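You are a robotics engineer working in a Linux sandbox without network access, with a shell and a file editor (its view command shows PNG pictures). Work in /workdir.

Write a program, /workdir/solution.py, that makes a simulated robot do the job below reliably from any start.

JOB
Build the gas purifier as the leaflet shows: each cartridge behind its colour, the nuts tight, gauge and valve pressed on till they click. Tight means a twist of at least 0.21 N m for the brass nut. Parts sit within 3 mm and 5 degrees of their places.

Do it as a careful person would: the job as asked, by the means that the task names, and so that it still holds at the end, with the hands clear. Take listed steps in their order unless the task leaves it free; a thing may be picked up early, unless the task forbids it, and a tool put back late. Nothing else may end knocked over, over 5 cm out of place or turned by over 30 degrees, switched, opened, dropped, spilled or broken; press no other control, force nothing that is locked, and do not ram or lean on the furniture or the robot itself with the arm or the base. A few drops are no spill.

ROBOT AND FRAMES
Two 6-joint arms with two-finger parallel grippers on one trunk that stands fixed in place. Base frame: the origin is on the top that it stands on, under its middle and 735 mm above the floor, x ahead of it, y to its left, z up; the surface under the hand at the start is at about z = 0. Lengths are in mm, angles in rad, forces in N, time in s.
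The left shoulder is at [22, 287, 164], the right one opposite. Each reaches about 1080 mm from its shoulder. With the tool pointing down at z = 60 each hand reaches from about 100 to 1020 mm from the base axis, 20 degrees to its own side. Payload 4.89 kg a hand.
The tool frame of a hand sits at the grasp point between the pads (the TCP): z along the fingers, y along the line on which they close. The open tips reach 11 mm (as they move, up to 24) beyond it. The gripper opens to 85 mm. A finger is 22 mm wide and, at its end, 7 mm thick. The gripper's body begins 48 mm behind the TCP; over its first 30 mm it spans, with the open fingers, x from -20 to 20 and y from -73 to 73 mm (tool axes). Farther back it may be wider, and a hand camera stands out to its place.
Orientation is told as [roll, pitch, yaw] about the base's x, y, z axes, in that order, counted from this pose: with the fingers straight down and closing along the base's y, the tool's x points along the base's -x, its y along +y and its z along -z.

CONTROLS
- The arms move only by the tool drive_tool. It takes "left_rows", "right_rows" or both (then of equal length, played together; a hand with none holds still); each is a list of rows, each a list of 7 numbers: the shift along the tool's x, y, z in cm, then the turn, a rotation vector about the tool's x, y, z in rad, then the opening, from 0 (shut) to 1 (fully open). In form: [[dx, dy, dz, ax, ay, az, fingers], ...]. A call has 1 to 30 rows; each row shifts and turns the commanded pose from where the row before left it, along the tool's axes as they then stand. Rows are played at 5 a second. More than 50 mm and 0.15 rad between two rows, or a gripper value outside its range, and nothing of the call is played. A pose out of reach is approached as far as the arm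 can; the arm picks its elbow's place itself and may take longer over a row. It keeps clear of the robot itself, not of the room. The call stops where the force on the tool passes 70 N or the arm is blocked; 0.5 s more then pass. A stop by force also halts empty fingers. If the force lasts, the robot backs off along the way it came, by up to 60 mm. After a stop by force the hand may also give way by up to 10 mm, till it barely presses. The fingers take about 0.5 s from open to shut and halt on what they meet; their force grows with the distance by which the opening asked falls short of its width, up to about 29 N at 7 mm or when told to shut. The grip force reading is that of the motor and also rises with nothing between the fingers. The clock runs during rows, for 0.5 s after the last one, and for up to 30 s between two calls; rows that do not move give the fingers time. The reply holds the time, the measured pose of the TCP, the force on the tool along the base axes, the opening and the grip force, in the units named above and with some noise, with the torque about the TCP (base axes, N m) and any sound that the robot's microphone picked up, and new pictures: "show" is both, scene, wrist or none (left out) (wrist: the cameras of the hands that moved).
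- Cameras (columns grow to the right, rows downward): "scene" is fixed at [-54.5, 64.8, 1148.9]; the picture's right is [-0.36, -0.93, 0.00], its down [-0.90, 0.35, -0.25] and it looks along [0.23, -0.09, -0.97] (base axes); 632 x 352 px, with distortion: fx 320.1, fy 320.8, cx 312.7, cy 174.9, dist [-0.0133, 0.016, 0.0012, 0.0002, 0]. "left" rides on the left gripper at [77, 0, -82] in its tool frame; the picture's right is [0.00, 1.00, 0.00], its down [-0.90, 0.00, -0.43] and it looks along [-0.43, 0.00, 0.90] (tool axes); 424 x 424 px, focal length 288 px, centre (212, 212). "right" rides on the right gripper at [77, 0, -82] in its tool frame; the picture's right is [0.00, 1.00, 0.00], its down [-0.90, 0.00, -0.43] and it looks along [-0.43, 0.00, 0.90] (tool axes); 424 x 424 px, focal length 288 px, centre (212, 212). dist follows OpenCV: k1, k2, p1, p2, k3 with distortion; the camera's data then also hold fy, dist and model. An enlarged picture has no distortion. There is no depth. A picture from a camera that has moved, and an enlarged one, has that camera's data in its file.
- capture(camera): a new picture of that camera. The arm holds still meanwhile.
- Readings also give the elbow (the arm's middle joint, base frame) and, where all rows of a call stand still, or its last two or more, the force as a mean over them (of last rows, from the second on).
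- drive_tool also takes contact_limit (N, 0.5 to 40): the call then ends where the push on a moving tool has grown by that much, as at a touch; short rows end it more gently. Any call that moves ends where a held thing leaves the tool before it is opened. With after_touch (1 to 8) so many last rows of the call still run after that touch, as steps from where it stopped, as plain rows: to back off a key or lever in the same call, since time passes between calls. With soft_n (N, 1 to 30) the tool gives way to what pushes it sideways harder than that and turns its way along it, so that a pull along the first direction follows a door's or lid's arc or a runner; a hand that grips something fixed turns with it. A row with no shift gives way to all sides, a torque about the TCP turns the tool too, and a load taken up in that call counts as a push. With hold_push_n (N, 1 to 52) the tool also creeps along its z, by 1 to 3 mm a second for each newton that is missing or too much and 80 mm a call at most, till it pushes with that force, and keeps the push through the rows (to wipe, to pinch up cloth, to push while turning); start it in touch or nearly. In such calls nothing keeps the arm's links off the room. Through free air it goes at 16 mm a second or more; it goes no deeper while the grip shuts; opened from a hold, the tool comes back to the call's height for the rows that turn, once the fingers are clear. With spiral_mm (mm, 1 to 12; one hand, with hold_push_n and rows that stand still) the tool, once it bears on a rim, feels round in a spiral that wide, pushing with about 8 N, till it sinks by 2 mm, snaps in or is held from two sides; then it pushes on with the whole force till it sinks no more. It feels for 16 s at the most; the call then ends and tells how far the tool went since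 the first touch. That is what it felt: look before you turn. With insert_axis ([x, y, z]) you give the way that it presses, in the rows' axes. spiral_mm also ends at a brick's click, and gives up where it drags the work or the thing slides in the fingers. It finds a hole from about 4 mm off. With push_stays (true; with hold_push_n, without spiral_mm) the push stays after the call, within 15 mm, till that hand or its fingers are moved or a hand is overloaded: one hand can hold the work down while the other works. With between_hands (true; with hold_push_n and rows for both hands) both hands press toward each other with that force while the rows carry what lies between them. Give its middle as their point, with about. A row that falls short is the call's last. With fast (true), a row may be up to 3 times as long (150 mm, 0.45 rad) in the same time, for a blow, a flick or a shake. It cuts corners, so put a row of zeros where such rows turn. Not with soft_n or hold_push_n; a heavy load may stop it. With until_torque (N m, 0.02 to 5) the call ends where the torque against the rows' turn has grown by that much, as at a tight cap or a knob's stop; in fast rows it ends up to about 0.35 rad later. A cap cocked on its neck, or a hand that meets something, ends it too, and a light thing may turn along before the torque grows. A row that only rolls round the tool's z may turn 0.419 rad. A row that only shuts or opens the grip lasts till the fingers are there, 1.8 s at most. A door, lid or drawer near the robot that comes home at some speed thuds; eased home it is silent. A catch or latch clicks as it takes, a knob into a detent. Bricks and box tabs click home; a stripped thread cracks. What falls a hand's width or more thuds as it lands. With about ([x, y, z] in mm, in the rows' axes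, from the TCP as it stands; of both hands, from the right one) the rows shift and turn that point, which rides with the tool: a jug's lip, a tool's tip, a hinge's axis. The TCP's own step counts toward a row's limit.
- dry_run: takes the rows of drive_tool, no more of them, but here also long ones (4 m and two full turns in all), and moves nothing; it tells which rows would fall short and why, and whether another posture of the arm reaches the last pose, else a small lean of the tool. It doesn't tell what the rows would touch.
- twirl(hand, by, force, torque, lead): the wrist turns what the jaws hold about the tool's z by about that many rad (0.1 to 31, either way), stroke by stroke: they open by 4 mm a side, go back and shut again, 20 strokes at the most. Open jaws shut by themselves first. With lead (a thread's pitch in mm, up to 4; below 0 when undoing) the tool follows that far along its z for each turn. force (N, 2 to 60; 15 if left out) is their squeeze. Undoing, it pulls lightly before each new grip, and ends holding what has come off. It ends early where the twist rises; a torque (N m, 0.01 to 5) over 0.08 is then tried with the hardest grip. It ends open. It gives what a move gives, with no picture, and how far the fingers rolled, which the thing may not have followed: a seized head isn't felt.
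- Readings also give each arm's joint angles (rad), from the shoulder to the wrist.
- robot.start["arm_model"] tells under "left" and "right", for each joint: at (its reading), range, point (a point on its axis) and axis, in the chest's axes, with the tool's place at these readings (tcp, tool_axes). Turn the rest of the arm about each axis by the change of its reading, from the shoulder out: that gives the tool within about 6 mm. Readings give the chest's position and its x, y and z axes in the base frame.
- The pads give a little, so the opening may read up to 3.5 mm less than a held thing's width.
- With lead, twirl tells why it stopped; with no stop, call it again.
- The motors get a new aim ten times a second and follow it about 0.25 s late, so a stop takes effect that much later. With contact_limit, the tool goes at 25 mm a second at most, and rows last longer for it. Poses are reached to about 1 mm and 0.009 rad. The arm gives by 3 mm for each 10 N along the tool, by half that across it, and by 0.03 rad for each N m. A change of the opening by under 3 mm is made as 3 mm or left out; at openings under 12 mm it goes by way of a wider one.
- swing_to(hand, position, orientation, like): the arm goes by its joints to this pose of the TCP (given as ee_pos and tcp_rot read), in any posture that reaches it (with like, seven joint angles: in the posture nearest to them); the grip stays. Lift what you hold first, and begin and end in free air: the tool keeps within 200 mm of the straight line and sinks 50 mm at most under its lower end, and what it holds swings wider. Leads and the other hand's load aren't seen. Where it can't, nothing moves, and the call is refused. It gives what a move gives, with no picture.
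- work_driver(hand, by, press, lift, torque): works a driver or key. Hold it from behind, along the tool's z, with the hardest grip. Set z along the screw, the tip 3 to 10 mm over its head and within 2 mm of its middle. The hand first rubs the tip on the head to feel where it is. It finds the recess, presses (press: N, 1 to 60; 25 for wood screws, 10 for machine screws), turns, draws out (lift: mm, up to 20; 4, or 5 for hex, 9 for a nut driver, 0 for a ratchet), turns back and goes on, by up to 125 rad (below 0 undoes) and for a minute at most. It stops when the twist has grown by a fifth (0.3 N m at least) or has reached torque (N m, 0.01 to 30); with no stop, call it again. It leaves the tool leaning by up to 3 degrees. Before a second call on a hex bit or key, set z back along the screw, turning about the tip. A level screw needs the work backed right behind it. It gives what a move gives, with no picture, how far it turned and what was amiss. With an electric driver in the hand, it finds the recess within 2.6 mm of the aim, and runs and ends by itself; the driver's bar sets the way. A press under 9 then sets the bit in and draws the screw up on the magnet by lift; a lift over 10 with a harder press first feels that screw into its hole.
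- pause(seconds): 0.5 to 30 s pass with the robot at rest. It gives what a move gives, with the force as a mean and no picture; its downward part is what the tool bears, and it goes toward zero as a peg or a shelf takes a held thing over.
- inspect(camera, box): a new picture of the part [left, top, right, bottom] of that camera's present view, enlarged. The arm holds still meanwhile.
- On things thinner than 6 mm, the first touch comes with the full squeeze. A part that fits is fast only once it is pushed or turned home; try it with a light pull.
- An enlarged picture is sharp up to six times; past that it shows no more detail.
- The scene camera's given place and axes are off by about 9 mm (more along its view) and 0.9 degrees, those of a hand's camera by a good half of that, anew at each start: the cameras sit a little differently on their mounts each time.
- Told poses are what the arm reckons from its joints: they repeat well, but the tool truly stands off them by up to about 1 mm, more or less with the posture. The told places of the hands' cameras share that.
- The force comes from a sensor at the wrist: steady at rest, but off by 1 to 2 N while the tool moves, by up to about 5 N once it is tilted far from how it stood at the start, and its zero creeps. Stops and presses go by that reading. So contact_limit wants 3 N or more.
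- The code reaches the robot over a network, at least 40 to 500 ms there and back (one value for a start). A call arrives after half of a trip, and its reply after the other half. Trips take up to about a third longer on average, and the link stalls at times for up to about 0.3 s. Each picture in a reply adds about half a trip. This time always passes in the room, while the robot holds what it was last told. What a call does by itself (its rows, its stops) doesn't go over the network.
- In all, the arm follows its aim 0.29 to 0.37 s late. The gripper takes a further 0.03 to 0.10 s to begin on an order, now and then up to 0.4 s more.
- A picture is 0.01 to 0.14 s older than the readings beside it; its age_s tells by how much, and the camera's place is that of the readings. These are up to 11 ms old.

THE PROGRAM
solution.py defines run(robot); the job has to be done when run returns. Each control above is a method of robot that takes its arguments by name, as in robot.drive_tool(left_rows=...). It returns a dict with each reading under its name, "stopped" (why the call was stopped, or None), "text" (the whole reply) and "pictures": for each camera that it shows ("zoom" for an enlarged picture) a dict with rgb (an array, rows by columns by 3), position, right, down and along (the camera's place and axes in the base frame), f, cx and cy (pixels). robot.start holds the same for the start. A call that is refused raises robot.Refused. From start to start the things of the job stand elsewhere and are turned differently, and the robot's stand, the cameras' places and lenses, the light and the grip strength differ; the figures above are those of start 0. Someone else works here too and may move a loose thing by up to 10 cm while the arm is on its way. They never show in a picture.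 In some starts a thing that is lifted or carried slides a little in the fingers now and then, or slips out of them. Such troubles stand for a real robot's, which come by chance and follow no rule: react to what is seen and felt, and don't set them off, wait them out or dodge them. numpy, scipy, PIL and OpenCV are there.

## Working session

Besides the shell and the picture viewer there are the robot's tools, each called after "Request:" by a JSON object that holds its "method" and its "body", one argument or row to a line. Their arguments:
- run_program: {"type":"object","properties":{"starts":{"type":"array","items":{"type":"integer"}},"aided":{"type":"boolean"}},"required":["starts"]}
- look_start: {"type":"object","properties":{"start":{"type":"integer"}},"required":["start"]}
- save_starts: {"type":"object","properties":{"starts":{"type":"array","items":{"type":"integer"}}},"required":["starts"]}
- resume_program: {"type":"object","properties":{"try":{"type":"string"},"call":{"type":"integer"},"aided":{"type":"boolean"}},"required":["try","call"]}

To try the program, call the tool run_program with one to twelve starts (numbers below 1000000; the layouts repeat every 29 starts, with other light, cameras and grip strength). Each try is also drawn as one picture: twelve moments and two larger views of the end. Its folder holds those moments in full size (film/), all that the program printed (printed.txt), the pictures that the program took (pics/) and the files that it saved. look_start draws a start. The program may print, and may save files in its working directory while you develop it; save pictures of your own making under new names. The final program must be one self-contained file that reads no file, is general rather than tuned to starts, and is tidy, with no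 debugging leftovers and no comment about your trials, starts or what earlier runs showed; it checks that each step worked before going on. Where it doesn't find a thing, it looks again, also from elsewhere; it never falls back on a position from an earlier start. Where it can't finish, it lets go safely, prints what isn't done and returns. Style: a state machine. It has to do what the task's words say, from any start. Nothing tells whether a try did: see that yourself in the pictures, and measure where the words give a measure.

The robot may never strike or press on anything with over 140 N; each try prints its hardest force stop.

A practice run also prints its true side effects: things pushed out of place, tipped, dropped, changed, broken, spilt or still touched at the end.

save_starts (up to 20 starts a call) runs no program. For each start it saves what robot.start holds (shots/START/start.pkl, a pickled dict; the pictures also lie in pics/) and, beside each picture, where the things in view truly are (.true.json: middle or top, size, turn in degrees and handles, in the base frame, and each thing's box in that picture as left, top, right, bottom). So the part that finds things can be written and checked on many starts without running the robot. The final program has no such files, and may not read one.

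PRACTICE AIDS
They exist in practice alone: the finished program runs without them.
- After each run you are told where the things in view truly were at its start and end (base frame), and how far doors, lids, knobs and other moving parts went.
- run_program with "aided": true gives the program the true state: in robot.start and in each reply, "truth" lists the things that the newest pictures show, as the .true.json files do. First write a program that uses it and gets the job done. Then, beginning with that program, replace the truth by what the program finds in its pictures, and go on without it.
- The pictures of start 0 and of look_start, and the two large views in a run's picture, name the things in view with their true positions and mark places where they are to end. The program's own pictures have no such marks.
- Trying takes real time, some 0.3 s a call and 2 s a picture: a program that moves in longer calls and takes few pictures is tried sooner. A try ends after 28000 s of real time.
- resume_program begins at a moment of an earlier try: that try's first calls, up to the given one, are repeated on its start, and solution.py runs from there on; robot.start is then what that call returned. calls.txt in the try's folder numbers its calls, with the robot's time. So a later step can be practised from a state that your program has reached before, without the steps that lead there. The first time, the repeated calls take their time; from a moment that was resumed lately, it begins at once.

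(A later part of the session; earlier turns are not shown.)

View /workdir/v/a0.png

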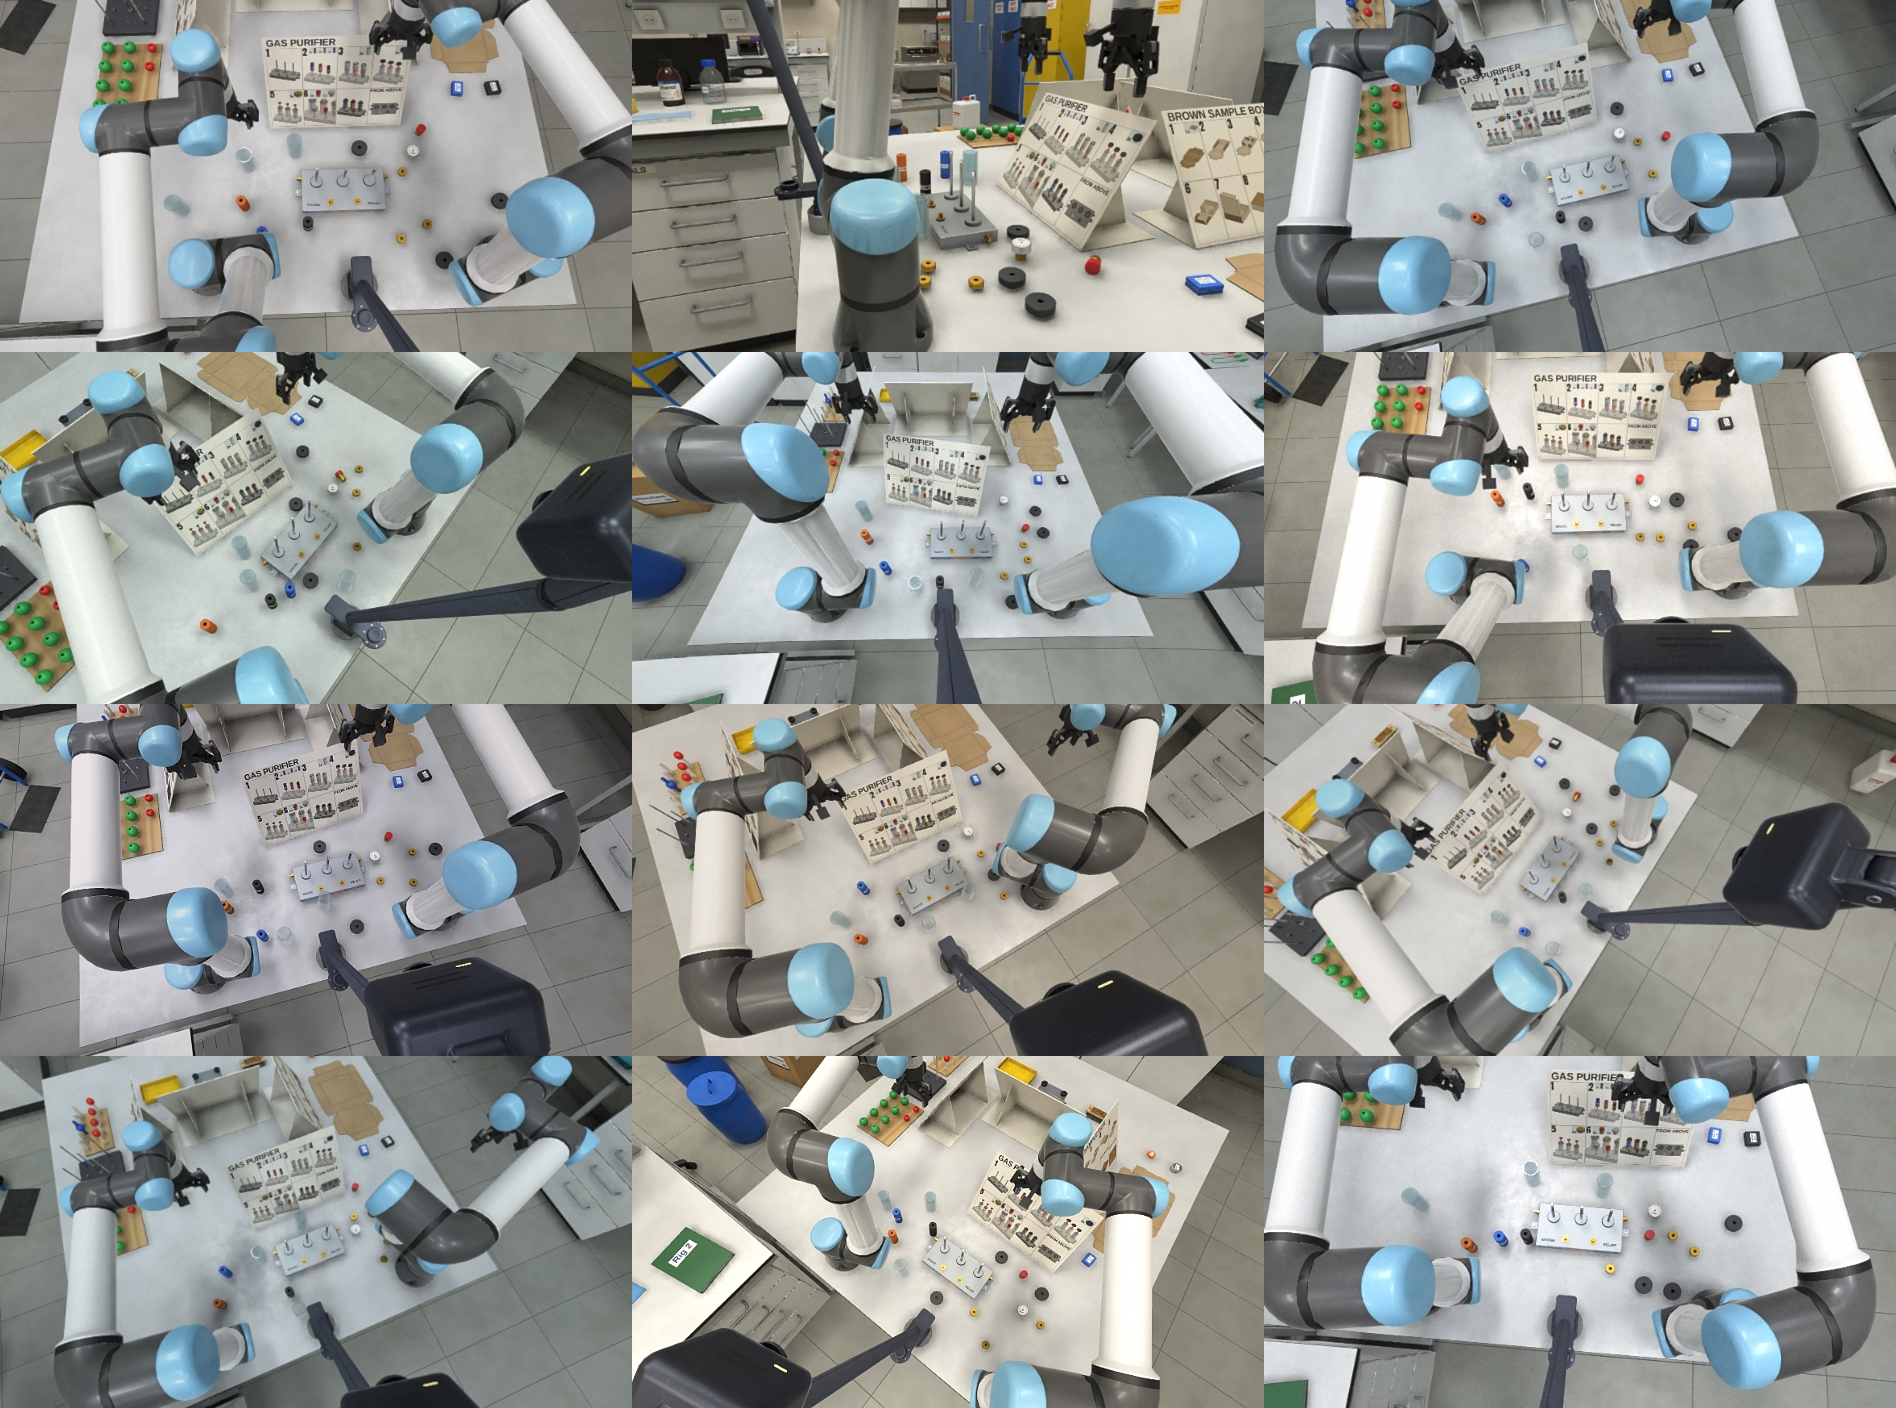

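View /workdir/v/a1.png

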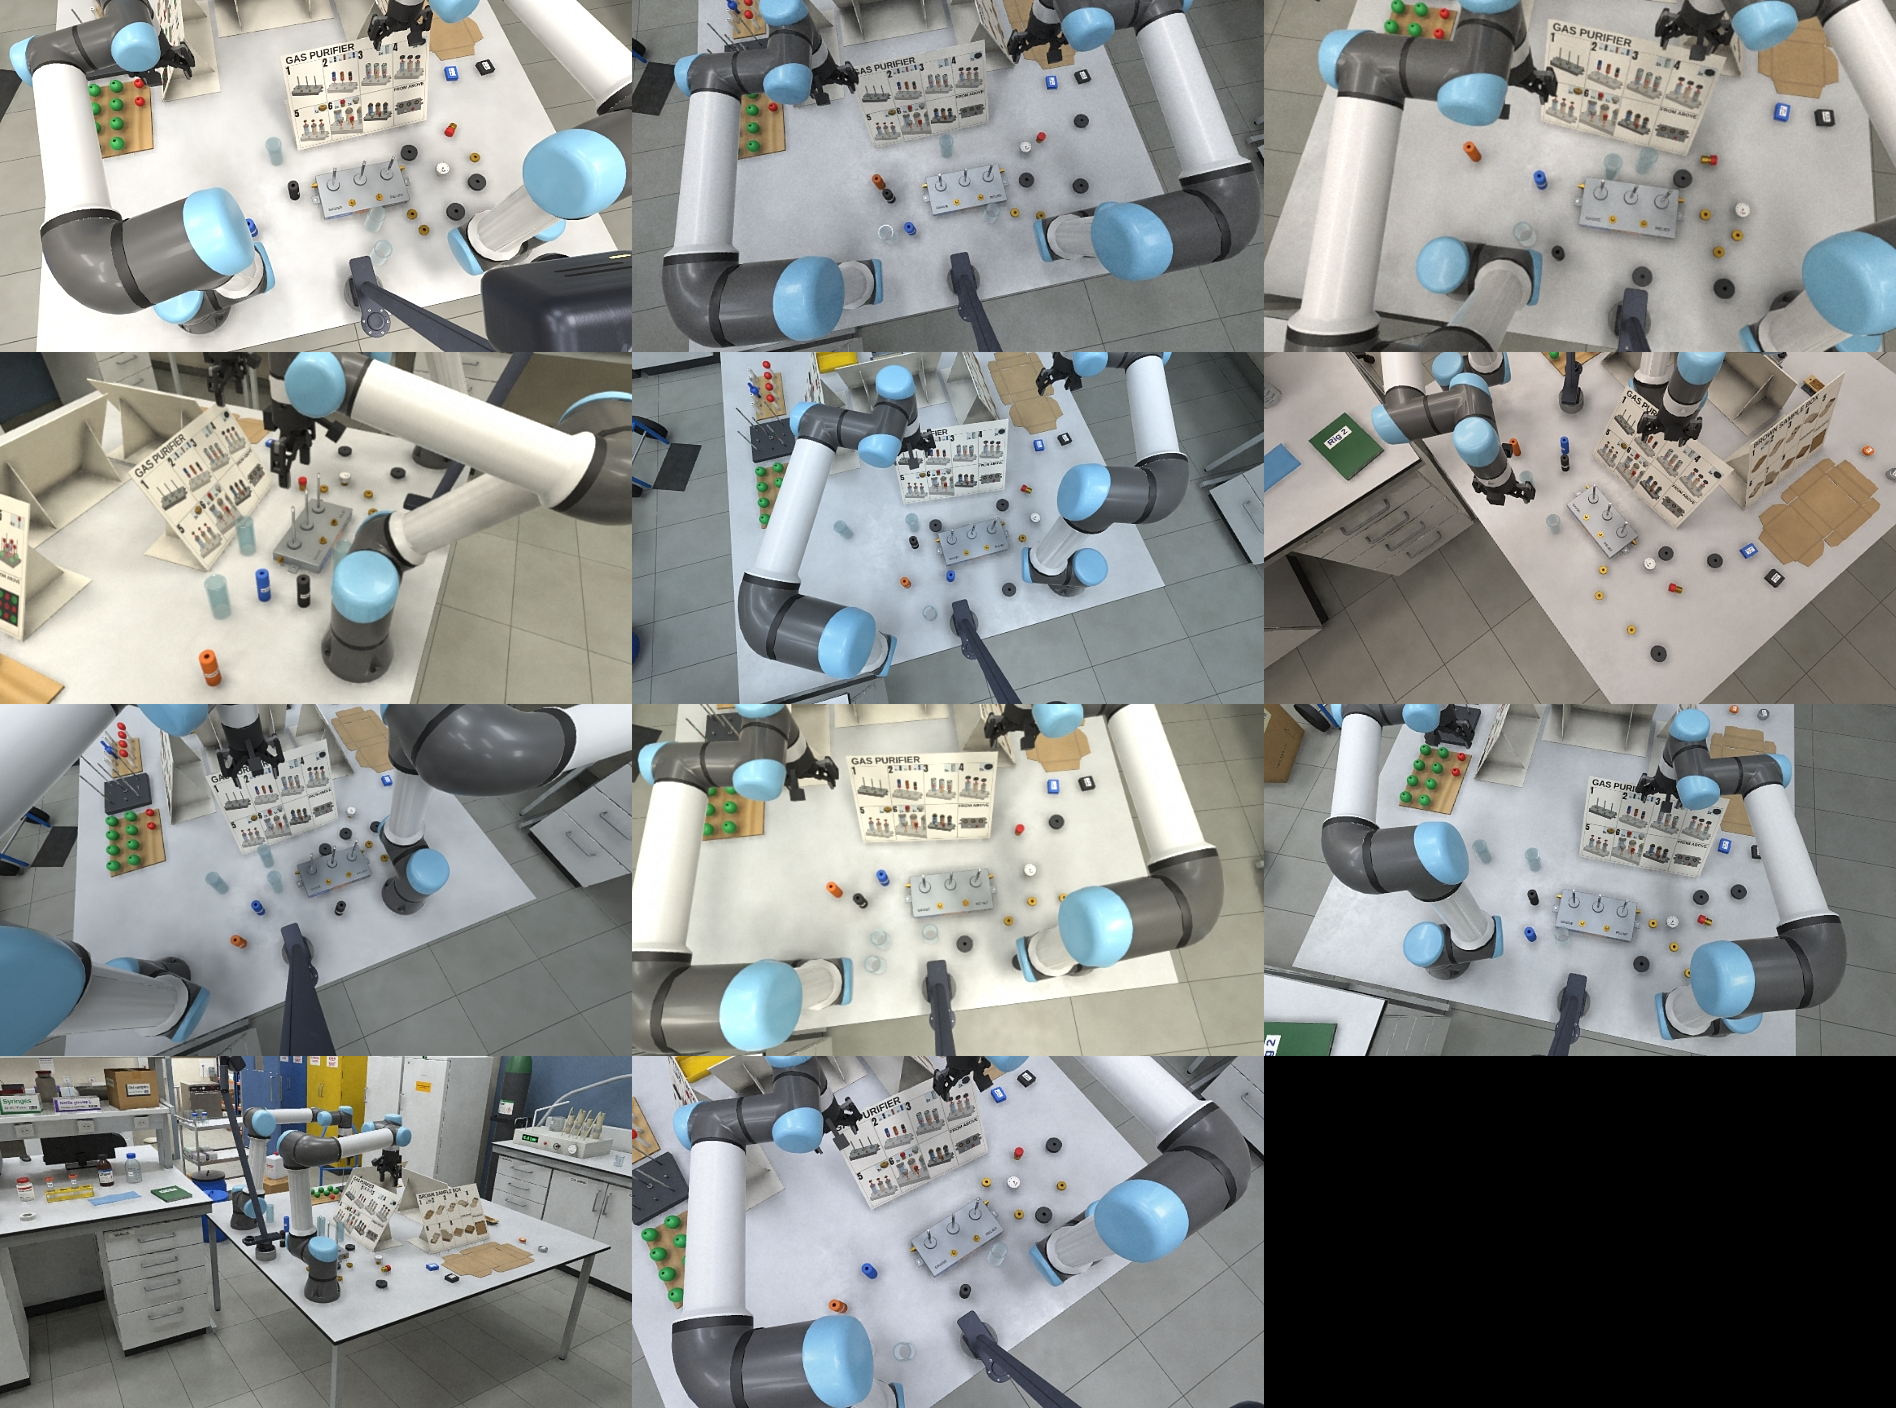

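```bash
cd /workdir; python3 - <<'E'
import json,pickle,collections,numpy as np,cv2
D=collections.defaultdict(list)
tiles=[]
col={'drying cartridge':(255,0,0),'oxygen cartridge':(0,128,255),'carbon cartridge':(0,0,0),'column sleeve':(200,200,0),'column lid':(90,90,90),'brass nut':(0,190,220),'pressure gauge':(255,0,255),'relief valve':(0,0,255)}
for i in range(29):
    d=pickle.load(open(f'shots/{i}/start.pkl','rb'))
    names={}
    for c in ['scene','left','right']:
        for t in json.load(open(f'shots/{i}/pics/000_{c}.true.json'))['things']:
            if 'size' not in t: print(i,c,t); continue
            names[(t['name'],tuple(t['centre']))]=t
    im=np.full((300,380,3),255,np.uint8)
    s=0.27
    P=lambda x,y:(int(190-y*s),int(270-x*s))
    am=d['arm_model']
    for h in am:
        p=am[h]['point'][0]; cv2.circle(im,P(p[0],p[1]),int(75*s),(150,150,150),1)
    cv2.circle(im,P(0,0),int(50*s),(150,150,150),1)
    for t in names.values():
        D[t['name']].append((i,t))
        x,y,z=t['centre']
        if t['name'] in col: cv2.circle(im,P(x,y),int(t['size'][0]/2*s)+1,col[t['name']],-1)
        else:
            a=np.radians(t['yaw']);R=np.array([[np.cos(a),-np.sin(a)],[np.sin(a),np.cos(a)]])
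            pts=[P(*(R@np.array([u*t['size'][0]/2,v*t['size'][1]/2])+[x,y])) for u,v in[(1,1),(1,-1),(-1,-1),(-1,1)]]
            cv2.polylines(im,[np.array(pts)],True,(0,150,0))
    cv2.putText(im,str(i),(5,20),0,0.7,(0,0,0));cv2.rectangle(im,(0,0),(379,299),(0,0,0))
    tiles.append(im)
    print(i,am['left']['point'][0],am['right']['point'][0],d['chest position'],d['left_joint angles'],d['right_joint angles'])
tiles.append(tiles[-1]*0)
cv2.imwrite('v/a.png',np.vstack([np.hstack(tiles[r*5:r*5+5]) for r in range(6)]))
for n,l in D.items(): print(n,len(l))
E
```

```text
0 [60.0, 420.0, 0.0] [60.0, -420.0, 0.0] [0.1, -0.0, 163.9] [0.283, 0.119, 0.0, 1.473, 1.592, 1.569, 0.283] [-0.138, -0.284, 0.0, 1.808, 1.525, 1.571, -0.136]
1 [60.0, 420.0, 0.0] [60.0, -420.0, 0.0] [0.1, -0.0, 164.1] [-0.403, 0.009, 0.0, 1.614, 1.623, 1.571, -0.403] [0.665, 0.075, 0.0, 1.415, 1.492, 1.571, 0.667]
2 [60.0, 420.0, 0.0] [60.0, -420.0, 0.0] [0.2, -0.0, 164.1] [0.367, -0.028, 0.0, 1.494, 1.466, 1.571, 0.367] [0.166, -0.005, 0.0, 1.606, 1.6, 1.571, 0.166]
3 [60.0, 420.0, 0.0] [60.0, -420.0, 0.0] [-0.2, -0.1, 164.2] [-0.105, -0.255, 0.0, 1.761, 1.508, 1.571, -0.105] [0.288, 0.124, 0.0, 1.443, 1.567, 1.571, 0.288]
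4 [60.0, 420.0, 0.0] [60.0, -420.0, 0.0] [-0.1, -0.1, 163.9] [0.414, 0.033, 0.0, 1.389, 1.421, 1.571, 0.414] [-0.028, -0.178, 0.0, 1.597, 1.419, 1.571, -0.028]
5 [60.0, 420.0, 0.0] [60.0, -420.0, 0.0] [0.0, -0.0, 163.9] [0.227, 0.059, 0.0, 1.524, 1.583, 1.571, 0.227] [0.164, -0.003, 0.0, 1.494, 1.491, 1.571, 0.164]
6 [60.0, 420.0, 0.0] [60.0, -420.0, 0.0] [-0.1, -0.1, 164.0] [-0.096, -0.503, 0.0, 1.95, 1.447, 1.571, -0.096] [0.358, 0.202, 0.0, 1.384, 1.587, 1.569, 0.358]
7 [60.0, 420.0, 0.0] [60.0, -420.0, 0.0] [0.1, 0.1, 164.0] [0.077, 0.225, 0.0, 1.391, 1.616, 1.571, 0.075] [0.103, 0.14, 0.0, 1.484, 1.623, 1.571, 0.101]
8 scene {'name': 'brown sample box lid flap', 'centre': [704.0, -570.0, 2.0], 'handles': [[692.0, -570.0, 2.0]], 'moves': 'turns', 'axis': [0.0, 1.0, 0.0], 'pivot': [724.0, -570.0, 2.0], 'now': 0.0, 'shut_open': [90.0, 0.0], 'box': [390, 48, 425, 63]}
8 scene {'name': 'brown sample box right lid wing', 'centre': [792.0, -475.0, 2.0], 'handles': [[781.0, -461.0, 2.0]], 'moves': 'turns', 'axis': [1.0, 0.0, 0.0], 'pivot': [795.0, -493.0, 2.0], 'now': 0.0, 'shut_open': [90.0, 0.0], 'box': [372, 33, 388, 54]}
8 left {'name': 'brown sample box lid flap', 'centre': [704.0, -570.0, 2.0], 'handles': [[692.0, -570.0, 2.0]], 'moves': 'turns', 'axis': [0.0, 1.0, 0.0], 'pivot': [724.0, -570.0, 2.0], 'now': 0.0, 'shut_open': [90.0, 0.0]}
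8 left {'name': 'brown sample box right lid wing', 'centre': [792.0, -475.0, 2.0], 'handles': [[781.0, -461.0, 2.0]], 'moves': 'turns', 'axis': [1.0, 0.0, 0.0], 'pivot': [795.0, -493.0, 2.0], 'now': 0.0, 'shut_open': [90.0, 0.0]}
8 right {'name': 'brown sample box lid flap', 'centre': [704.0, -570.0, 2.0], 'handles': [[692.0, -570.0, 2.0]], 'moves': 'turns', 'axis': [0.0, 1.0, 0.0], 'pivot': [724.0, -570.0, 2.0], 'now': 0.0, 'shut_open': [90.0, 0.0], 'box': [55, 194, 144, 218]}
8 right {'name': 'brown sample box right lid wing', 'centre': [792.0, -475.0, 2.0], 'handles': [[781.0, -461.0, 2.0]], 'moves': 'turns', 'axis': [1.0, 0.0, 0.0], 'pivot': [795.0, -493.0, 2.0], 'now': 0.0, 'shut_open': [90.0, 0.0], 'box': [147, 221, 174, 284]}
8 [60.0, 420.0, 0.0] [60.0, -420.0, 0.0] [-0.0, -0.3, 163.9] [0.22, 0.054, 0.0, 1.433, 1.487, 1.569, 0.22] [-0.185, 0.042, 0.0, 1.553, 1.597, 1.573, -0.185]
9 [60.0, 420.0, 0.0] [60.0, -420.0, 0.0] [-0.1, -0.1, 164.1] [0.454, 0.08, 0.0, 1.323, 1.403, 1.571, 0.454] [-0.215, -0.199, 0.0, 1.756, 1.557, 1.571, -0.215]
10 [60.0, 420.0, 0.0] [60.0, -420.0, 0.0] [-0.2, 0.0, 164.0] [-0.04, 0.232, 0.0, 1.408, 1.639, 1.571, -0.038] [0.096, -0.068, 0.0, 1.538, 1.468, 1.571, 0.096]
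11 [60.0, 420.0, 0.0] [60.0, -420.0, 0.0] [-0.0, 0.2, 164.0] [0.136, -0.579, 0.0, 2.004, 1.424, 1.571, 0.133] [0.009, -0.087, 0.0, 1.686, 1.597, 1.571, 0.009]
12 [60.0, 420.0, 0.0] [60.0, -420.0, 0.0] [0.1, 0.1, 164.1] [0.066, 0.047, 0.0, 1.454, 1.501, 1.571, 0.065] [0.14, -0.023, 0.0, 1.457, 1.435, 1.571, 0.14]
13 [60.0, 420.0, 0.0] [60.0, -420.0, 0.0] [0.0, -0.1, 163.9] [0.29, 0.126, 0.0, 1.452, 1.578, 1.571, 0.29] [-0.904, -0.244, 0.0, 1.862, 1.618, 1.571, -0.904]
14 [60.0, 420.0, 0.0] [60.0, -420.0, 0.0] [0.0, -0.0, 163.9] [0.234, 0.068, 0.0, 1.487, 1.555, 1.571, 0.236] [0.077, 0.106, 0.0, 1.491, 1.597, 1.569, 0.08]
15 [60.0, 420.0, 0.0] [60.0, -420.0, 0.0] [0.1, 0.1, 164.0] [0.11, -0.056, 0.0, 1.712, 1.658, 1.571, 0.112] [-1.222, -0.342, 0.0, 1.894, 1.552, 1.573, -1.22]
16 [60.0, 420.0, 0.0] [60.0, -420.0, 0.0] [-0.0, -0.1, 164.0] [-0.36, 0.14, 0.0, 1.497, 1.637, 1.571, -0.36] [0.461, 0.084, 0.0, 1.36, 1.443, 1.571, 0.461]
17 [60.0, 420.0, 0.0] [60.0, -420.0, 0.0] [0.1, -0.0, 164.0] [-0.141, -0.131, 0.0, 1.787, 1.655, 1.573, -0.141] [0.347, -0.038, 0.0, 1.435, 1.396, 1.571, 0.347]
18 [60.0, 420.0, 0.0] [60.0, -420.0, 0.0] [-0.1, -0.0, 164.0] [-0.171, -0.073, 0.0, 1.674, 1.6, 1.571, -0.171] [0.197, 0.028, 0.0, 1.595, 1.623, 1.569, 0.197]
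19 [60.0, 420.0, 0.0] [60.0, -420.0, 0.0] [-0.1, 0.1, 164.0] [0.105, -0.063, 0.0, 1.583, 1.518, 1.571, 0.105] [0.023, -0.134, 0.0, 1.569, 1.436, 1.571, 0.023]
20 [60.0, 420.0, 0.0] [60.0, -420.0, 0.0] [0.1, -0.1, 164.1] [-0.016, -0.41, 0.0, 1.758, 1.349, 1.571, -0.016] [0.461, 0.321, 0.0, 1.201, 1.524, 1.571, 0.461]
21 [60.0, 420.0, 0.0] [60.0, -420.0, 0.0] [0.1, -0.1, 164.0] [-0.052, -0.771, 0.0, 2.101, 1.33, 1.571, -0.052] [0.546, 0.421, 0.0, 1.117, 1.539, 1.569, 0.546]
22 scene {'name': 'brown sample box lid flap', 'centre': [704.0, -570.0, 2.0], 'handles': [[692.0, -570.0, 2.0]], 'moves': 'turns', 'axis': [0.0, 1.0, 0.0], 'pivot': [724.0, -570.0, 2.0], 'now': 0.0, 'shut_open': [90.0, 0.0], 'box': [393, 69, 425, 83]}
22 left {'name': 'brown sample box lid flap', 'centre': [704.0, -570.0, 2.0], 'handles': [[692.0, -570.0, 2.0]], 'moves': 'turns', 'axis': [0.0, 1.0, 0.0], 'pivot': [724.0, -570.0, 2.0], 'now': 0.0, 'shut_open': [90.0, 0.0]}
22 right {'name': 'brown sample box lid flap', 'centre': [704.0, -570.0, 2.0], 'handles': [[692.0, -570.0, 2.0]], 'moves': 'turns', 'axis': [0.0, 1.0, 0.0], 'pivot': [724.0, -570.0, 2.0], 'now': 0.0, 'shut_open': [90.0, 0.0], 'box': [109, 170, 202, 196]}
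22 [60.0, 420.0, 0.0] [60.0, -420.0, 0.0] [-0.2, -0.2, 164.1] [0.499, 0.131, 0.0, 1.304, 1.433, 1.571, 0.499] [-0.34, 0.169, 0.0, 1.41, 1.58, 1.569, -0.337]
23 [60.0, 420.0, 0.0] [60.0, -420.0, 0.0] [-0.1, 0.1, 164.0] [-0.049, -0.445, 0.0, 1.812, 1.367, 1.569, -0.049] [0.379, 0.225, 0.0, 1.337, 1.56, 1.569, 0.379]
24 [60.0, 420.0, 0.0] [60.0, -420.0, 0.0] [-0.0, -0.2, 164.1] [0.721, 0.143, 0.0, 1.353, 1.496, 1.571, 0.721] [-1.634, -0.258, 0.0, 1.74, 1.482, 1.571, -1.634]
25 [60.0, 420.0, 0.0] [60.0, -420.0, 0.0] [0.1, 0.1, 164.0] [0.077, -0.091, 0.0, 1.655, 1.564, 1.571, 0.077] [0.084, 0.044, 0.0, 1.459, 1.501, 1.571, 0.082]
26 [60.0, 420.0, 0.0] [60.0, -420.0, 0.0] [0.2, 0.0, 163.9] [-0.354, 0.162, 0.0, 1.464, 1.628, 1.571, -0.354] [0.288, 0.124, 0.0, 1.48, 1.607, 1.571, 0.288]
27 [60.0, 420.0, 0.0] [60.0, -420.0, 0.0] [-0.0, 0.0, 163.9] [0.024, 0.138, 0.0, 1.457, 1.597, 1.569, 0.024] [0.08, -0.087, 0.0, 1.592, 1.506, 1.571, 0.08]
28 [60.0, 420.0, 0.0] [60.0, -420.0, 0.0] [-0.0, 0.1, 164.1] [0.435, 0.29, 0.0, 1.276, 1.566, 1.571, 0.436] [0.009, -0.089, 0.0, 1.696, 1.607, 1.573, 0.009]
drying cartridge 28
column sleeve 86
column lid 83
oxygen cartridge 25
carbon cartridge 29
brass nut 79
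pressure gauge 29
relief valve 29
purifier leaflet 29
pellet case 15
strontium ball 8
model leaflet 2
wafer case 2
box leaflet 1
```

View /workdir/v/a.png

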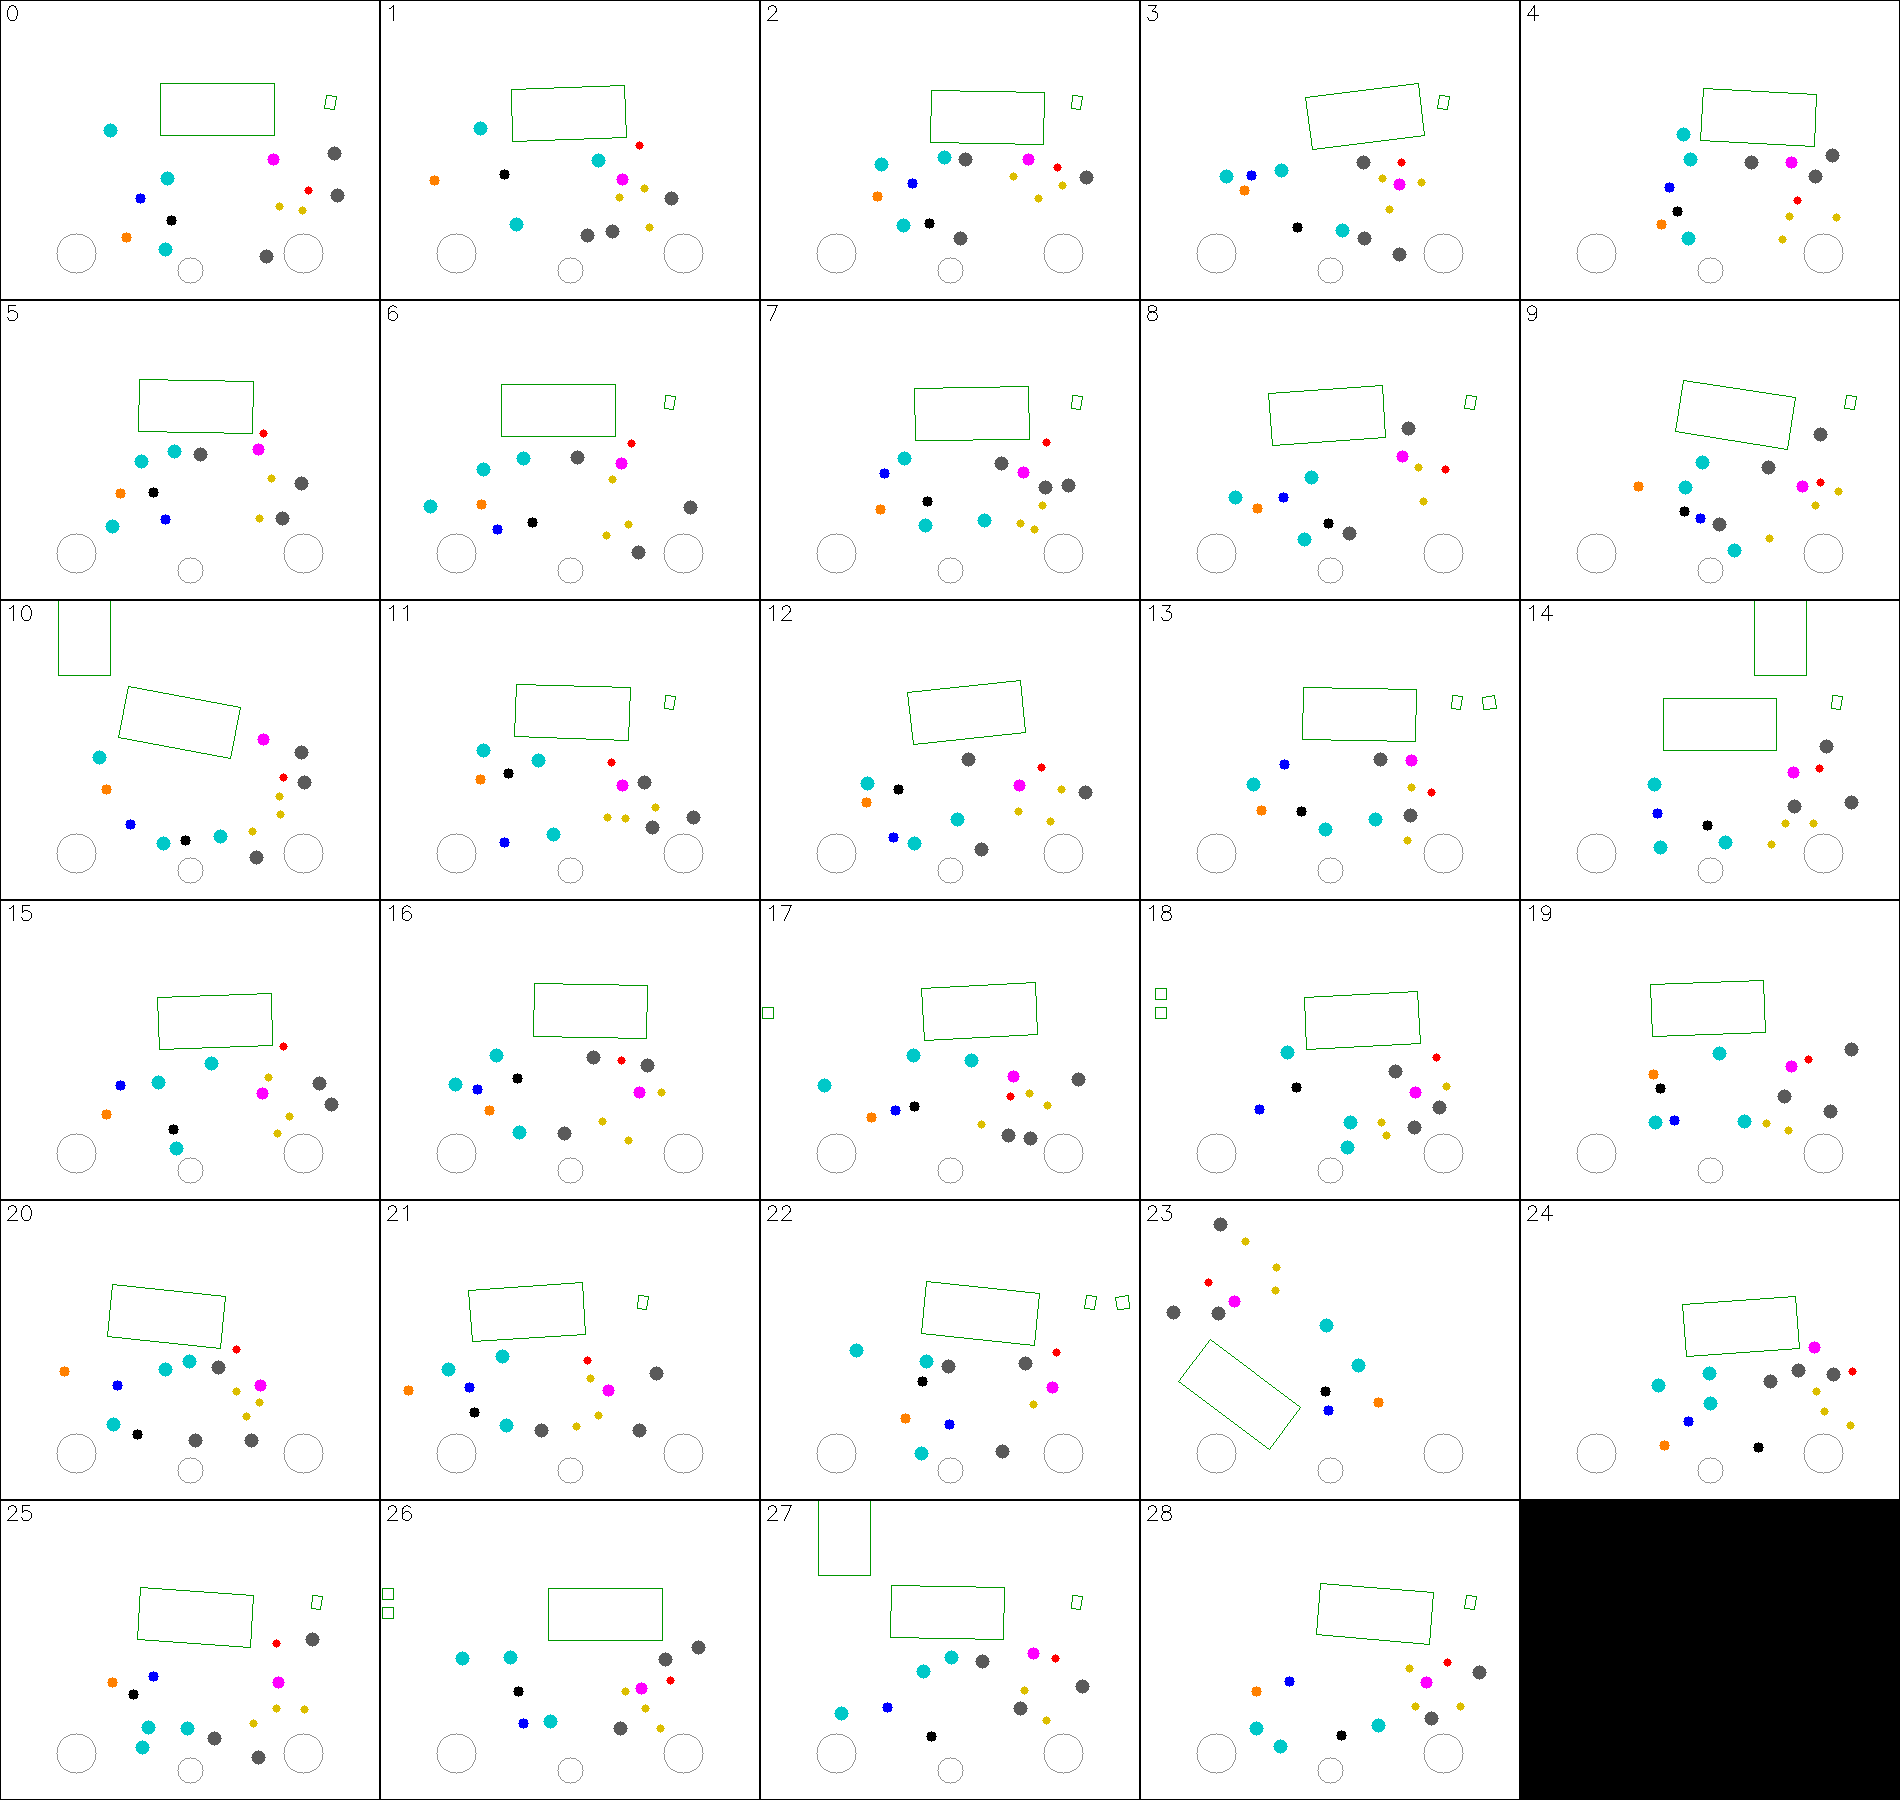

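```bash
cd /workdir; mkdir -p dev; cat > dev/xlib.py <<'E'
import numpy as np, cv2, pickle, time
from scipy.spatial.transform import Rotation as Rot
R0=np.diag([-1.,1.,-1.])
def rot_of(rpy): return Rot.from_euler('xyz',rpy).as_matrix()@R0
def rpy_of(R): return Rot.from_matrix(R@R0).as_euler('xyz').tolist()
CAMP=np.array([77.,0,-82]); 
def cam_tool(cam,target,yaw=None):
    """tool pose for camera at cam looking at target"""
    cam=np.array(cam,float);a=np.array(target,float)-cam;a/=np.linalg.norm(a)
    if yaw is None: yaw=np.arctan2(a[1],a[0])
    r=np.array([-np.sin(yaw),np.cos(yaw),0]); r-=a*(a@r); r/=np.linalg.norm(r)
    d=np.cross(a,r)
    Ct=np.array([[0,1,0],[-.9026,0,-.4305],[-.4305,0,.9026]]).T
    R=np.array([r,d,a]).T@Ct.T
    return cam-R@CAMP,R
E
cat > dev/e1.py <<'E'
def run(robot):
    def look(hand,cam,tgt,boxes=(),yaw=None):
        p,R=cam_tool(cam,tgt,yaw)
        try:
            r=robot.swing_to(hand=hand,position=p.tolist(),orientation=rpy_of(R))
        except robot.Refused as e:
            print('refused',e); return
        print(r['text'])
        r=robot.capture(camera=hand)
        print(r['text'], r.keys())
        for b in boxes:
            r=robot.inspect(camera=hand,box=list(b))
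            print(r['pictures']['zoom']['rgb'].shape,{k:v for k,v in r['pictures']['zoom'].items() if k!='rgb'})
    look('right',(330,-102,400),(585,-102,133),[(0,60,424,364),(30,90,212,330),(212,90,400,330)])
    look('right',(90,-130,330),(270,-120,40),[(100,80,324,304)])
    look('right',(200,-330,300),(330,-400,0),[(60,60,360,360)])
    print(robot.inspect(camera='scene',box=[280,110,380,200])['pictures']['zoom']['rgb'].shape)
    print(robot.dry_run(right_rows=[[0,0,5,0,0,0,1]]))
E
cat dev/xlib.py dev/e1.py > solution.py
```

```text
(no output)
```

Request:
{"method": "run_program", "body": {
  "starts": [0],
  "aided": true
}}

```text
start 0: the program ran to its end; ended at 9 s after 13 calls; force stops 0; side effects: none; picture: runs/003_start0/film.png
truly, at the start (base frame, mm): drying cartridge middle [266.0, 184.0, 42.0], turned -132.0 degrees; column sleeve middle [516.0, 293.0, 50.0], turned 25.0 degrees; column lid middle [433.0, -536.0, 11.0], turned 67.0 degrees; oxygen cartridge middle [121.0, 237.0, 42.0], turned -73.0 degrees; column sleeve middle [77.0, 89.0, 50.0], turned -27.0 degrees; column lid middle [277.0, -545.0, 11.0], turned 103.0 degrees; carbon cartridge middle [182.0, 70.0, 42.0], turned -54.0 degrees; column sleeve middle [340.0, 82.0, 50.0], turned -40.0 degrees; column lid middle [49.0, -283.0, 11.0], turned -49.0 degrees; brass nut middle [237.0, -331.0, 9.0], turned 163.0 degrees; brass nut middle [219.0, -415.0, 9.0], turned -115.0 degrees; pressure gauge middle [410.0, -311.0, 18.0], turned 53.0 degrees; relief valve middle [296.0, -439.0, 14.0], turned -75.0 degrees; purifier leaflet middle [593.0, -102.0, 133.0], turned -90.0 degrees; pellet case middle [620.0, -520.0, 9.0], turned -8.0 degrees
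truly, at the end (base frame, mm): drying cartridge middle [266.0, 184.0, 42.0], turned -132.0 degrees; column sleeve middle [516.0, 293.0, 50.0], turned 25.0 degrees; column lid middle [433.0, -536.0, 11.0], turned 67.0 degrees; oxygen cartridge middle [121.0, 237.0, 42.0], turned -73.0 degrees; column sleeve middle [77.0, 89.0, 50.0], turned -27.0 degrees; column lid middle [277.0, -545.0, 11.0], turned 103.0 degrees; carbon cartridge middle [182.0, 70.0, 42.0], turned -54.0 degrees; column sleeve middle [340.0, 82.0, 50.0], turned -40.0 degrees; column lid middle [49.0, -283.0, 11.0], turned -49.0 degrees; brass nut middle [237.0, -331.0, 9.0], turned 163.0 degrees; brass nut middle [219.0, -415.0, 9.0], turned -115.0 degrees; pressure gauge middle [410.0, -311.0, 18.0], turned 53.0 degrees; relief valve middle [296.0, -439.0, 14.0], turned -75.0 degrees; purifier leaflet middle [593.0, -102.0, 133.0], turned -90.0 degrees; pellet case middle [620.0, -520.0, 9.0], turned -8.0 degrees
, 'text', 'taken', 'truth', 'pictures'])
(424, 424, 3) {'position': array([ 200.5, -329.2,  298.9]), 'right': array([ 0.4714,  0.882 , -0.0023]), 'down': array([ 0.792 , -0.4221,  0.441 ]), 'along': array([ 0.388 , -0.2097, -0.8974]), 'f': 407.0, 'cx': 214.8, 'cy': 214.8, 'age_s': 0.015}
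(351, 632, 3)
{'stopped': None, 'text': 'every row is in reach', 'every row is in reach': '', 'truth': [{'name': 'drying cartridge', 'centre': [266.0, 184.0, 42.0], 'size': [30.0, 30.0, 84.0], 'yaw': -132.0, 'tilt': 0, 'foot_top_z': [0.0, 84.0]}, {'name': 'column sleeve', 'centre': [516.0, 293.0, 50.0], 'size': [47.0, 47.0, 100.0], 'yaw': 25.0, 'tilt': 0, 'foot_top_z': [0.0, 100.0]}, {'name': 'column lid', 'centre': [433.0, -536.0, 11.0], 'size': [50.0, 50.0, 21.0], 'yaw': 67.0, 'tilt': 0, 'foot_top_z': [0.0, 21.0]}, {'name': 'oxygen cartridge', 'centre': [121.0, 237.0, 42.0], 'size': [30.0, 30.0, 84.0], 'yaw': -73.0, 'tilt': 0, 'foot_top_z': [0.0, 84.0]}, {'name': 'column sleeve', 'centre': [77.0, 89.0, 50.0], 'size': [47.0, 47.0, 100.0], 'yaw': -27.0, 'tilt': 0, 'foot_top_z': [0.0, 100.0]}, {'name': 'column lid', 'centre': [277.0, -545.0, 11.0], 'size': [50.0, 50.0, 21.0], 'yaw': 103.0, 'tilt': 0, 'foot_top_z': [0.0, 21.0]}, {'name': 'carbon cartridge', 'centre': [182.0, 70.0, 42.0], 'size': [30.0, 30.0, 84.0], 'yaw': -54.0, 'tilt': 0, 'foot_top_z': [0.0, 84.0]}, {'name': 'column sleeve', 'centre': [340.0, 82.0, 50.0], 'size': [47.0, 47.0, 100.0], 'yaw': -40.0, 'tilt': 0, 'foot_top_z': [0.0, 100.0]}, {'name': 'column lid', 'centre': [49.0, -283.0, 11.0], 'size': [50.0, 50.0, 21.0], 'yaw': -49.0, 'tilt': 0, 'foot_top_z': [0.0, 21.0]}, {'name': 'brass nut', 'centre': [237.0, -331.0, 9.0], 'size': [28.0, 28.0, 17.0], 'yaw': 163.0, 'tilt': 0, 'foot_top_z': [0.0, 17.0]}, {'name': 'brass nut', 'centre': [219.0, -415.0, 9.0], 'size': [28.0, 28.0, 17.0], 'yaw': -115.0, 'tilt': 0, 'foot_top_z': [0.0, 17.0]}, {'name': 'pressure gauge', 'centre': [410.0, -311.0, 18.0], 'size': [40.0, 40.0, 36.0], 'yaw': 53.0, 'tilt': 0, 'foot_top_z': [0.0, 36.0]}, {'name': 'relief valve', 'centre':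 [296.0, -439.0, 14.0], 'size': [28.0, 28.0, 40.0], 'yaw': -75.0, 'tilt': 84, 'foot_top_z': [-3.0, 30.0]}, {'name': 'purifier leaflet', 'centre': [593.0, -102.0, 133.0], 'size': [420.0, 193.0, 265.0], 'yaw': -90.0, 'tilt': 0, 'foot_top_z': [0.0, 265.0]}, {'name': 'pellet case', 'centre': [620.0, -520.0, 9.0], 'size': [48.0, 36.0, 18.0], 'yaw': -8.0, 'tilt': 0, 'foot_top_z': [0.0, 18.0]}], 'pictures': {}}
```

```bash
cd /workdir; ls -R runs/003_start0 | head -70; cat runs/003_start0/calls.txt; cut -c1-600 runs/003_start0/printed.txt | head -80
```

```text
runs/003_start0:
calls.txt
film
film.png
pics
printed.txt
solution.py

runs/003_start0/film:
00_0s.png
01_0s.png
02_0s.png
03_5s.png
04_5s.png
05_5s.png
06_5s.png
07_5s.png
08_5s.png
09_9s.png
10_9s.png
11_9s.png

runs/003_start0/pics:
000_left.json
000_left.png
000_right.json
000_right.png
000_scene.json
000_scene.png
002_right.json
002_right.png
003_zoom.json
003_zoom.png
004_zoom.json
004_zoom.png
005_zoom.json
005_zoom.png
007_right.json
007_right.png
009_zoom.json
009_zoom.png
011_right.json
011_right.png
012_zoom.json
012_zoom.png
013_zoom.json
013_zoom.png
1 1.7 s swing_to
2 1.9 s capture
3 2.5 s inspect
4 2.8 s inspect
5 3.2 s inspect
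6 4.8 s swing_to
7 5.0 s capture
8 5.4 s inspect
9 7.9 s swing_to
10 8.2 s capture
11 8.5 s inspect
12 8.9 s inspect
13 9.2 s dry_run
t: 1.7
left_ee_pos: [543.5, 140.0, 336.2]
left_tcp_rot: [-0.002, 0.0, 0.0]
left_force: [-0.3, 0.0, 0.0]
left_wrist_torque: [0.0, -0.04, 0.0]
left_opening: 85.2
left_finger_force: 0.0
left_joint angles: [0.283, 0.119, 0.0, 1.473, 1.592, 1.569, 0.283]
left_elbow: [106.0, 399.0, 586.0]
right_ee_pos: [428.5, -101.4, 346.2]
right_tcp_rot: [-0.005, -0.319, 0.0]
right_force: [-0.4, -0.3, 0.0]
right_wrist_torque: [0.08, -0.05, -0.01]
right_opening: 85.2
right_finger_force: 0.0
right_joint angles: [0.515, -0.176, 0.0, 1.834, 1.936, 1.73, 0.492]
right_elbow: [-8.1, -451.0, 581.9]
chest position: [0.1, -0.0, 163.9]
chest axes: [[1.0, 0.0, 0.0], [0.0, 1.0, 0.0], [0.0, 0.0, 1.0]]
taken dict_keys(['stopped', 'text', 'taken', 'truth', 'pictures'])
(424, 424, 3) {'position': array([ 330.7, -100.6,  398.8]), 'right': array([-7.e-04,  1.e+00, -6.e-04]), 'down': array([0.7228, 0.001 , 0.6909]), 'along': array([ 0.6909,  0.    , -0.7228]), 'f': 287.9, 'cx': 212.0, 'cy': 212.0, 'age_s': 0.017}
(424, 424, 3) {'position': array([ 330.7, -100.6,  398.8]), 'right': array([-6.e-04,  1.e+00, -7.e-04]), 'down': array([0.7228, 0.001 , 0.691 ]), 'along': array([ 6.910e-01, -1.000e-04, -7.228e-01]), 'f': 508.7, 'cx': 372.8, 'cy': 215.5, 'age_s': 0.032}
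(424, 424, 3) {'position': array([ 330.7, -100.6,  398.8]), 'right': array([-7.e-04,  1.e+00, -8.e-04]), 'down': array([0.7228, 0.001 , 0.691 ]), 'along': array([ 6.910e-01, -1.000e-04, -7.228e-01]), 'f': 508.7, 'cx': 49.5, 'cy': 215.5, 'age_s': 0.044}
t: 4.8
left_ee_pos: [543.5, 139.5, 336.2]
left_tcp_rot: [-0.002, 0.0, -0.002]
left_force: [-0.6, -0.2, 0.0]
left_wrist_torque: [0.05, -0.07, 0.0]
left_opening: 85.2
left_finger_force: 0.0
left_joint angles: [0.283, 0.119, 0.0, 1.473, 1.592, 1.569, 0.281]
left_elbow: [106.0, 399.0, 586.0]
right_ee_pos: [175.0, -125.8, 256.6]
right_tcp_rot: [0.002, -0.115, 0.058]
right_force: [-0.4, 1.1, -0.1]
right_wrist_torque: [-0.15, -0.03, -0.02]
right_opening: 85.2
right_finger_force: 0.0
right_joint angles: [0.827, -0.531, 0.0, 2.208, 1.761, 1.649, 0.766]
right_elbow: [-91.1, -574.1, 530.0]
chest position: [0.1, -0.1, 163.9]
chest axes: [[1.0, -0.0001, 0.0], [0.0001, 1.0, 0.0], [0.0, 0.0, 1.0]]
taken dict_keys(['stopped', 'text', 'taken', 'truth', 'pictures'])
(424, 424, 3) {'position': array([  90.3, -129.5,  328.6]), 'right': array([-5.700e-02,  9.984e-01,  6.000e-04]), 'down': array([0.8486, 0.0481, 0.5268]), 'along': array([ 0.5259,  0.0306, -0.8499]), 'f': 545.0, 'cx': 212.0, 'cy': 249.9, 'age_s': 0.037}
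t: 7.9
left_ee_pos: [543.6, 139.5, 336.1]
left_tcp_rot: [-0.002, 0.0, 0.0]
left_force: [-0.4, -0.3, 0.0]
left_wrist_torque: [0.07, -0.04, 0.0]
left_opening: 85.2
left_finger_force: 0.1
left_joint angles: [0.283, 0.119, 0.0, 1.473, 1.592, 1.569, 0.283]
left_elbow: [106.0, 399.0, 586.0]
right_ee_pos: [268.5, -367.1, 218.8]
right_tcp_rot: [-0.002, -0.012, -0.492]
right_force: [0.4, 0.0, 0.1]
right_wrist_torque: [0.01, 0.06, 0.0]
right_opening: 85.2
right_finger_force: 0.3
right_joint angles: [-0.422, -0.873, 0.0, 2.386, 1.525, 1.573, 0.07]
right_elbow: [-234.0, -279.8, 436.9]
chest position: [0.1, -0.0, 163.9]
chest axes: [[1.0, 0.0, 0.0], [0.0, 1.0, 0.0], [0.0, 0.0, 1.0]]
taken dict_keys(['stopped', 'text', 'taken', 'truth', 'pictures'])
(424, 424, 3) {'position': array([ 200.5, -329.2,  298.9]), 'right': array([ 0.4714,  0.882 , -0.0023]), 'down': array([ 0.792 , -0.4221,  0.441 ]), 'along': array([ 0.388 , -0.2097, -0.8974]), 'f': 407.0, 'cx': 214.8, 'cy': 214.8, 'age_s': 0.015}
(351, 632, 3)
{'stopped': None, 'text': 'every row is in reach', 'every row is in reach': '', 'truth': [{'name': 'drying cartridge', 'centre': [266.0, 184.0, 42.0], 'size': [30.0, 30.0, 84.0], 'yaw': -132.0, 'tilt': 0, 'foot_top_z': [0.0, 84.0]}, {'name': 'column sleeve', 'centre': [516.0, 293.0, 50.0], 'size': [47.0, 47.0, 100.0], 'yaw': 25.0, 'tilt': 0, 'foot_top_z': [0.0, 100.0]}, {'name': 'column lid', 'centre': [433.0, -536.0, 11.0], 'size': [50.0, 50.0, 21.0], 'yaw': 67.0, 'tilt': 0, 'foot_top_z': [0.0, 21.0]}, {'name': 'oxygen cartridge', 'centre': [121.0, 237.0, 42.0], 'size': [30.0, 30.0, 84.0], 'y
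```

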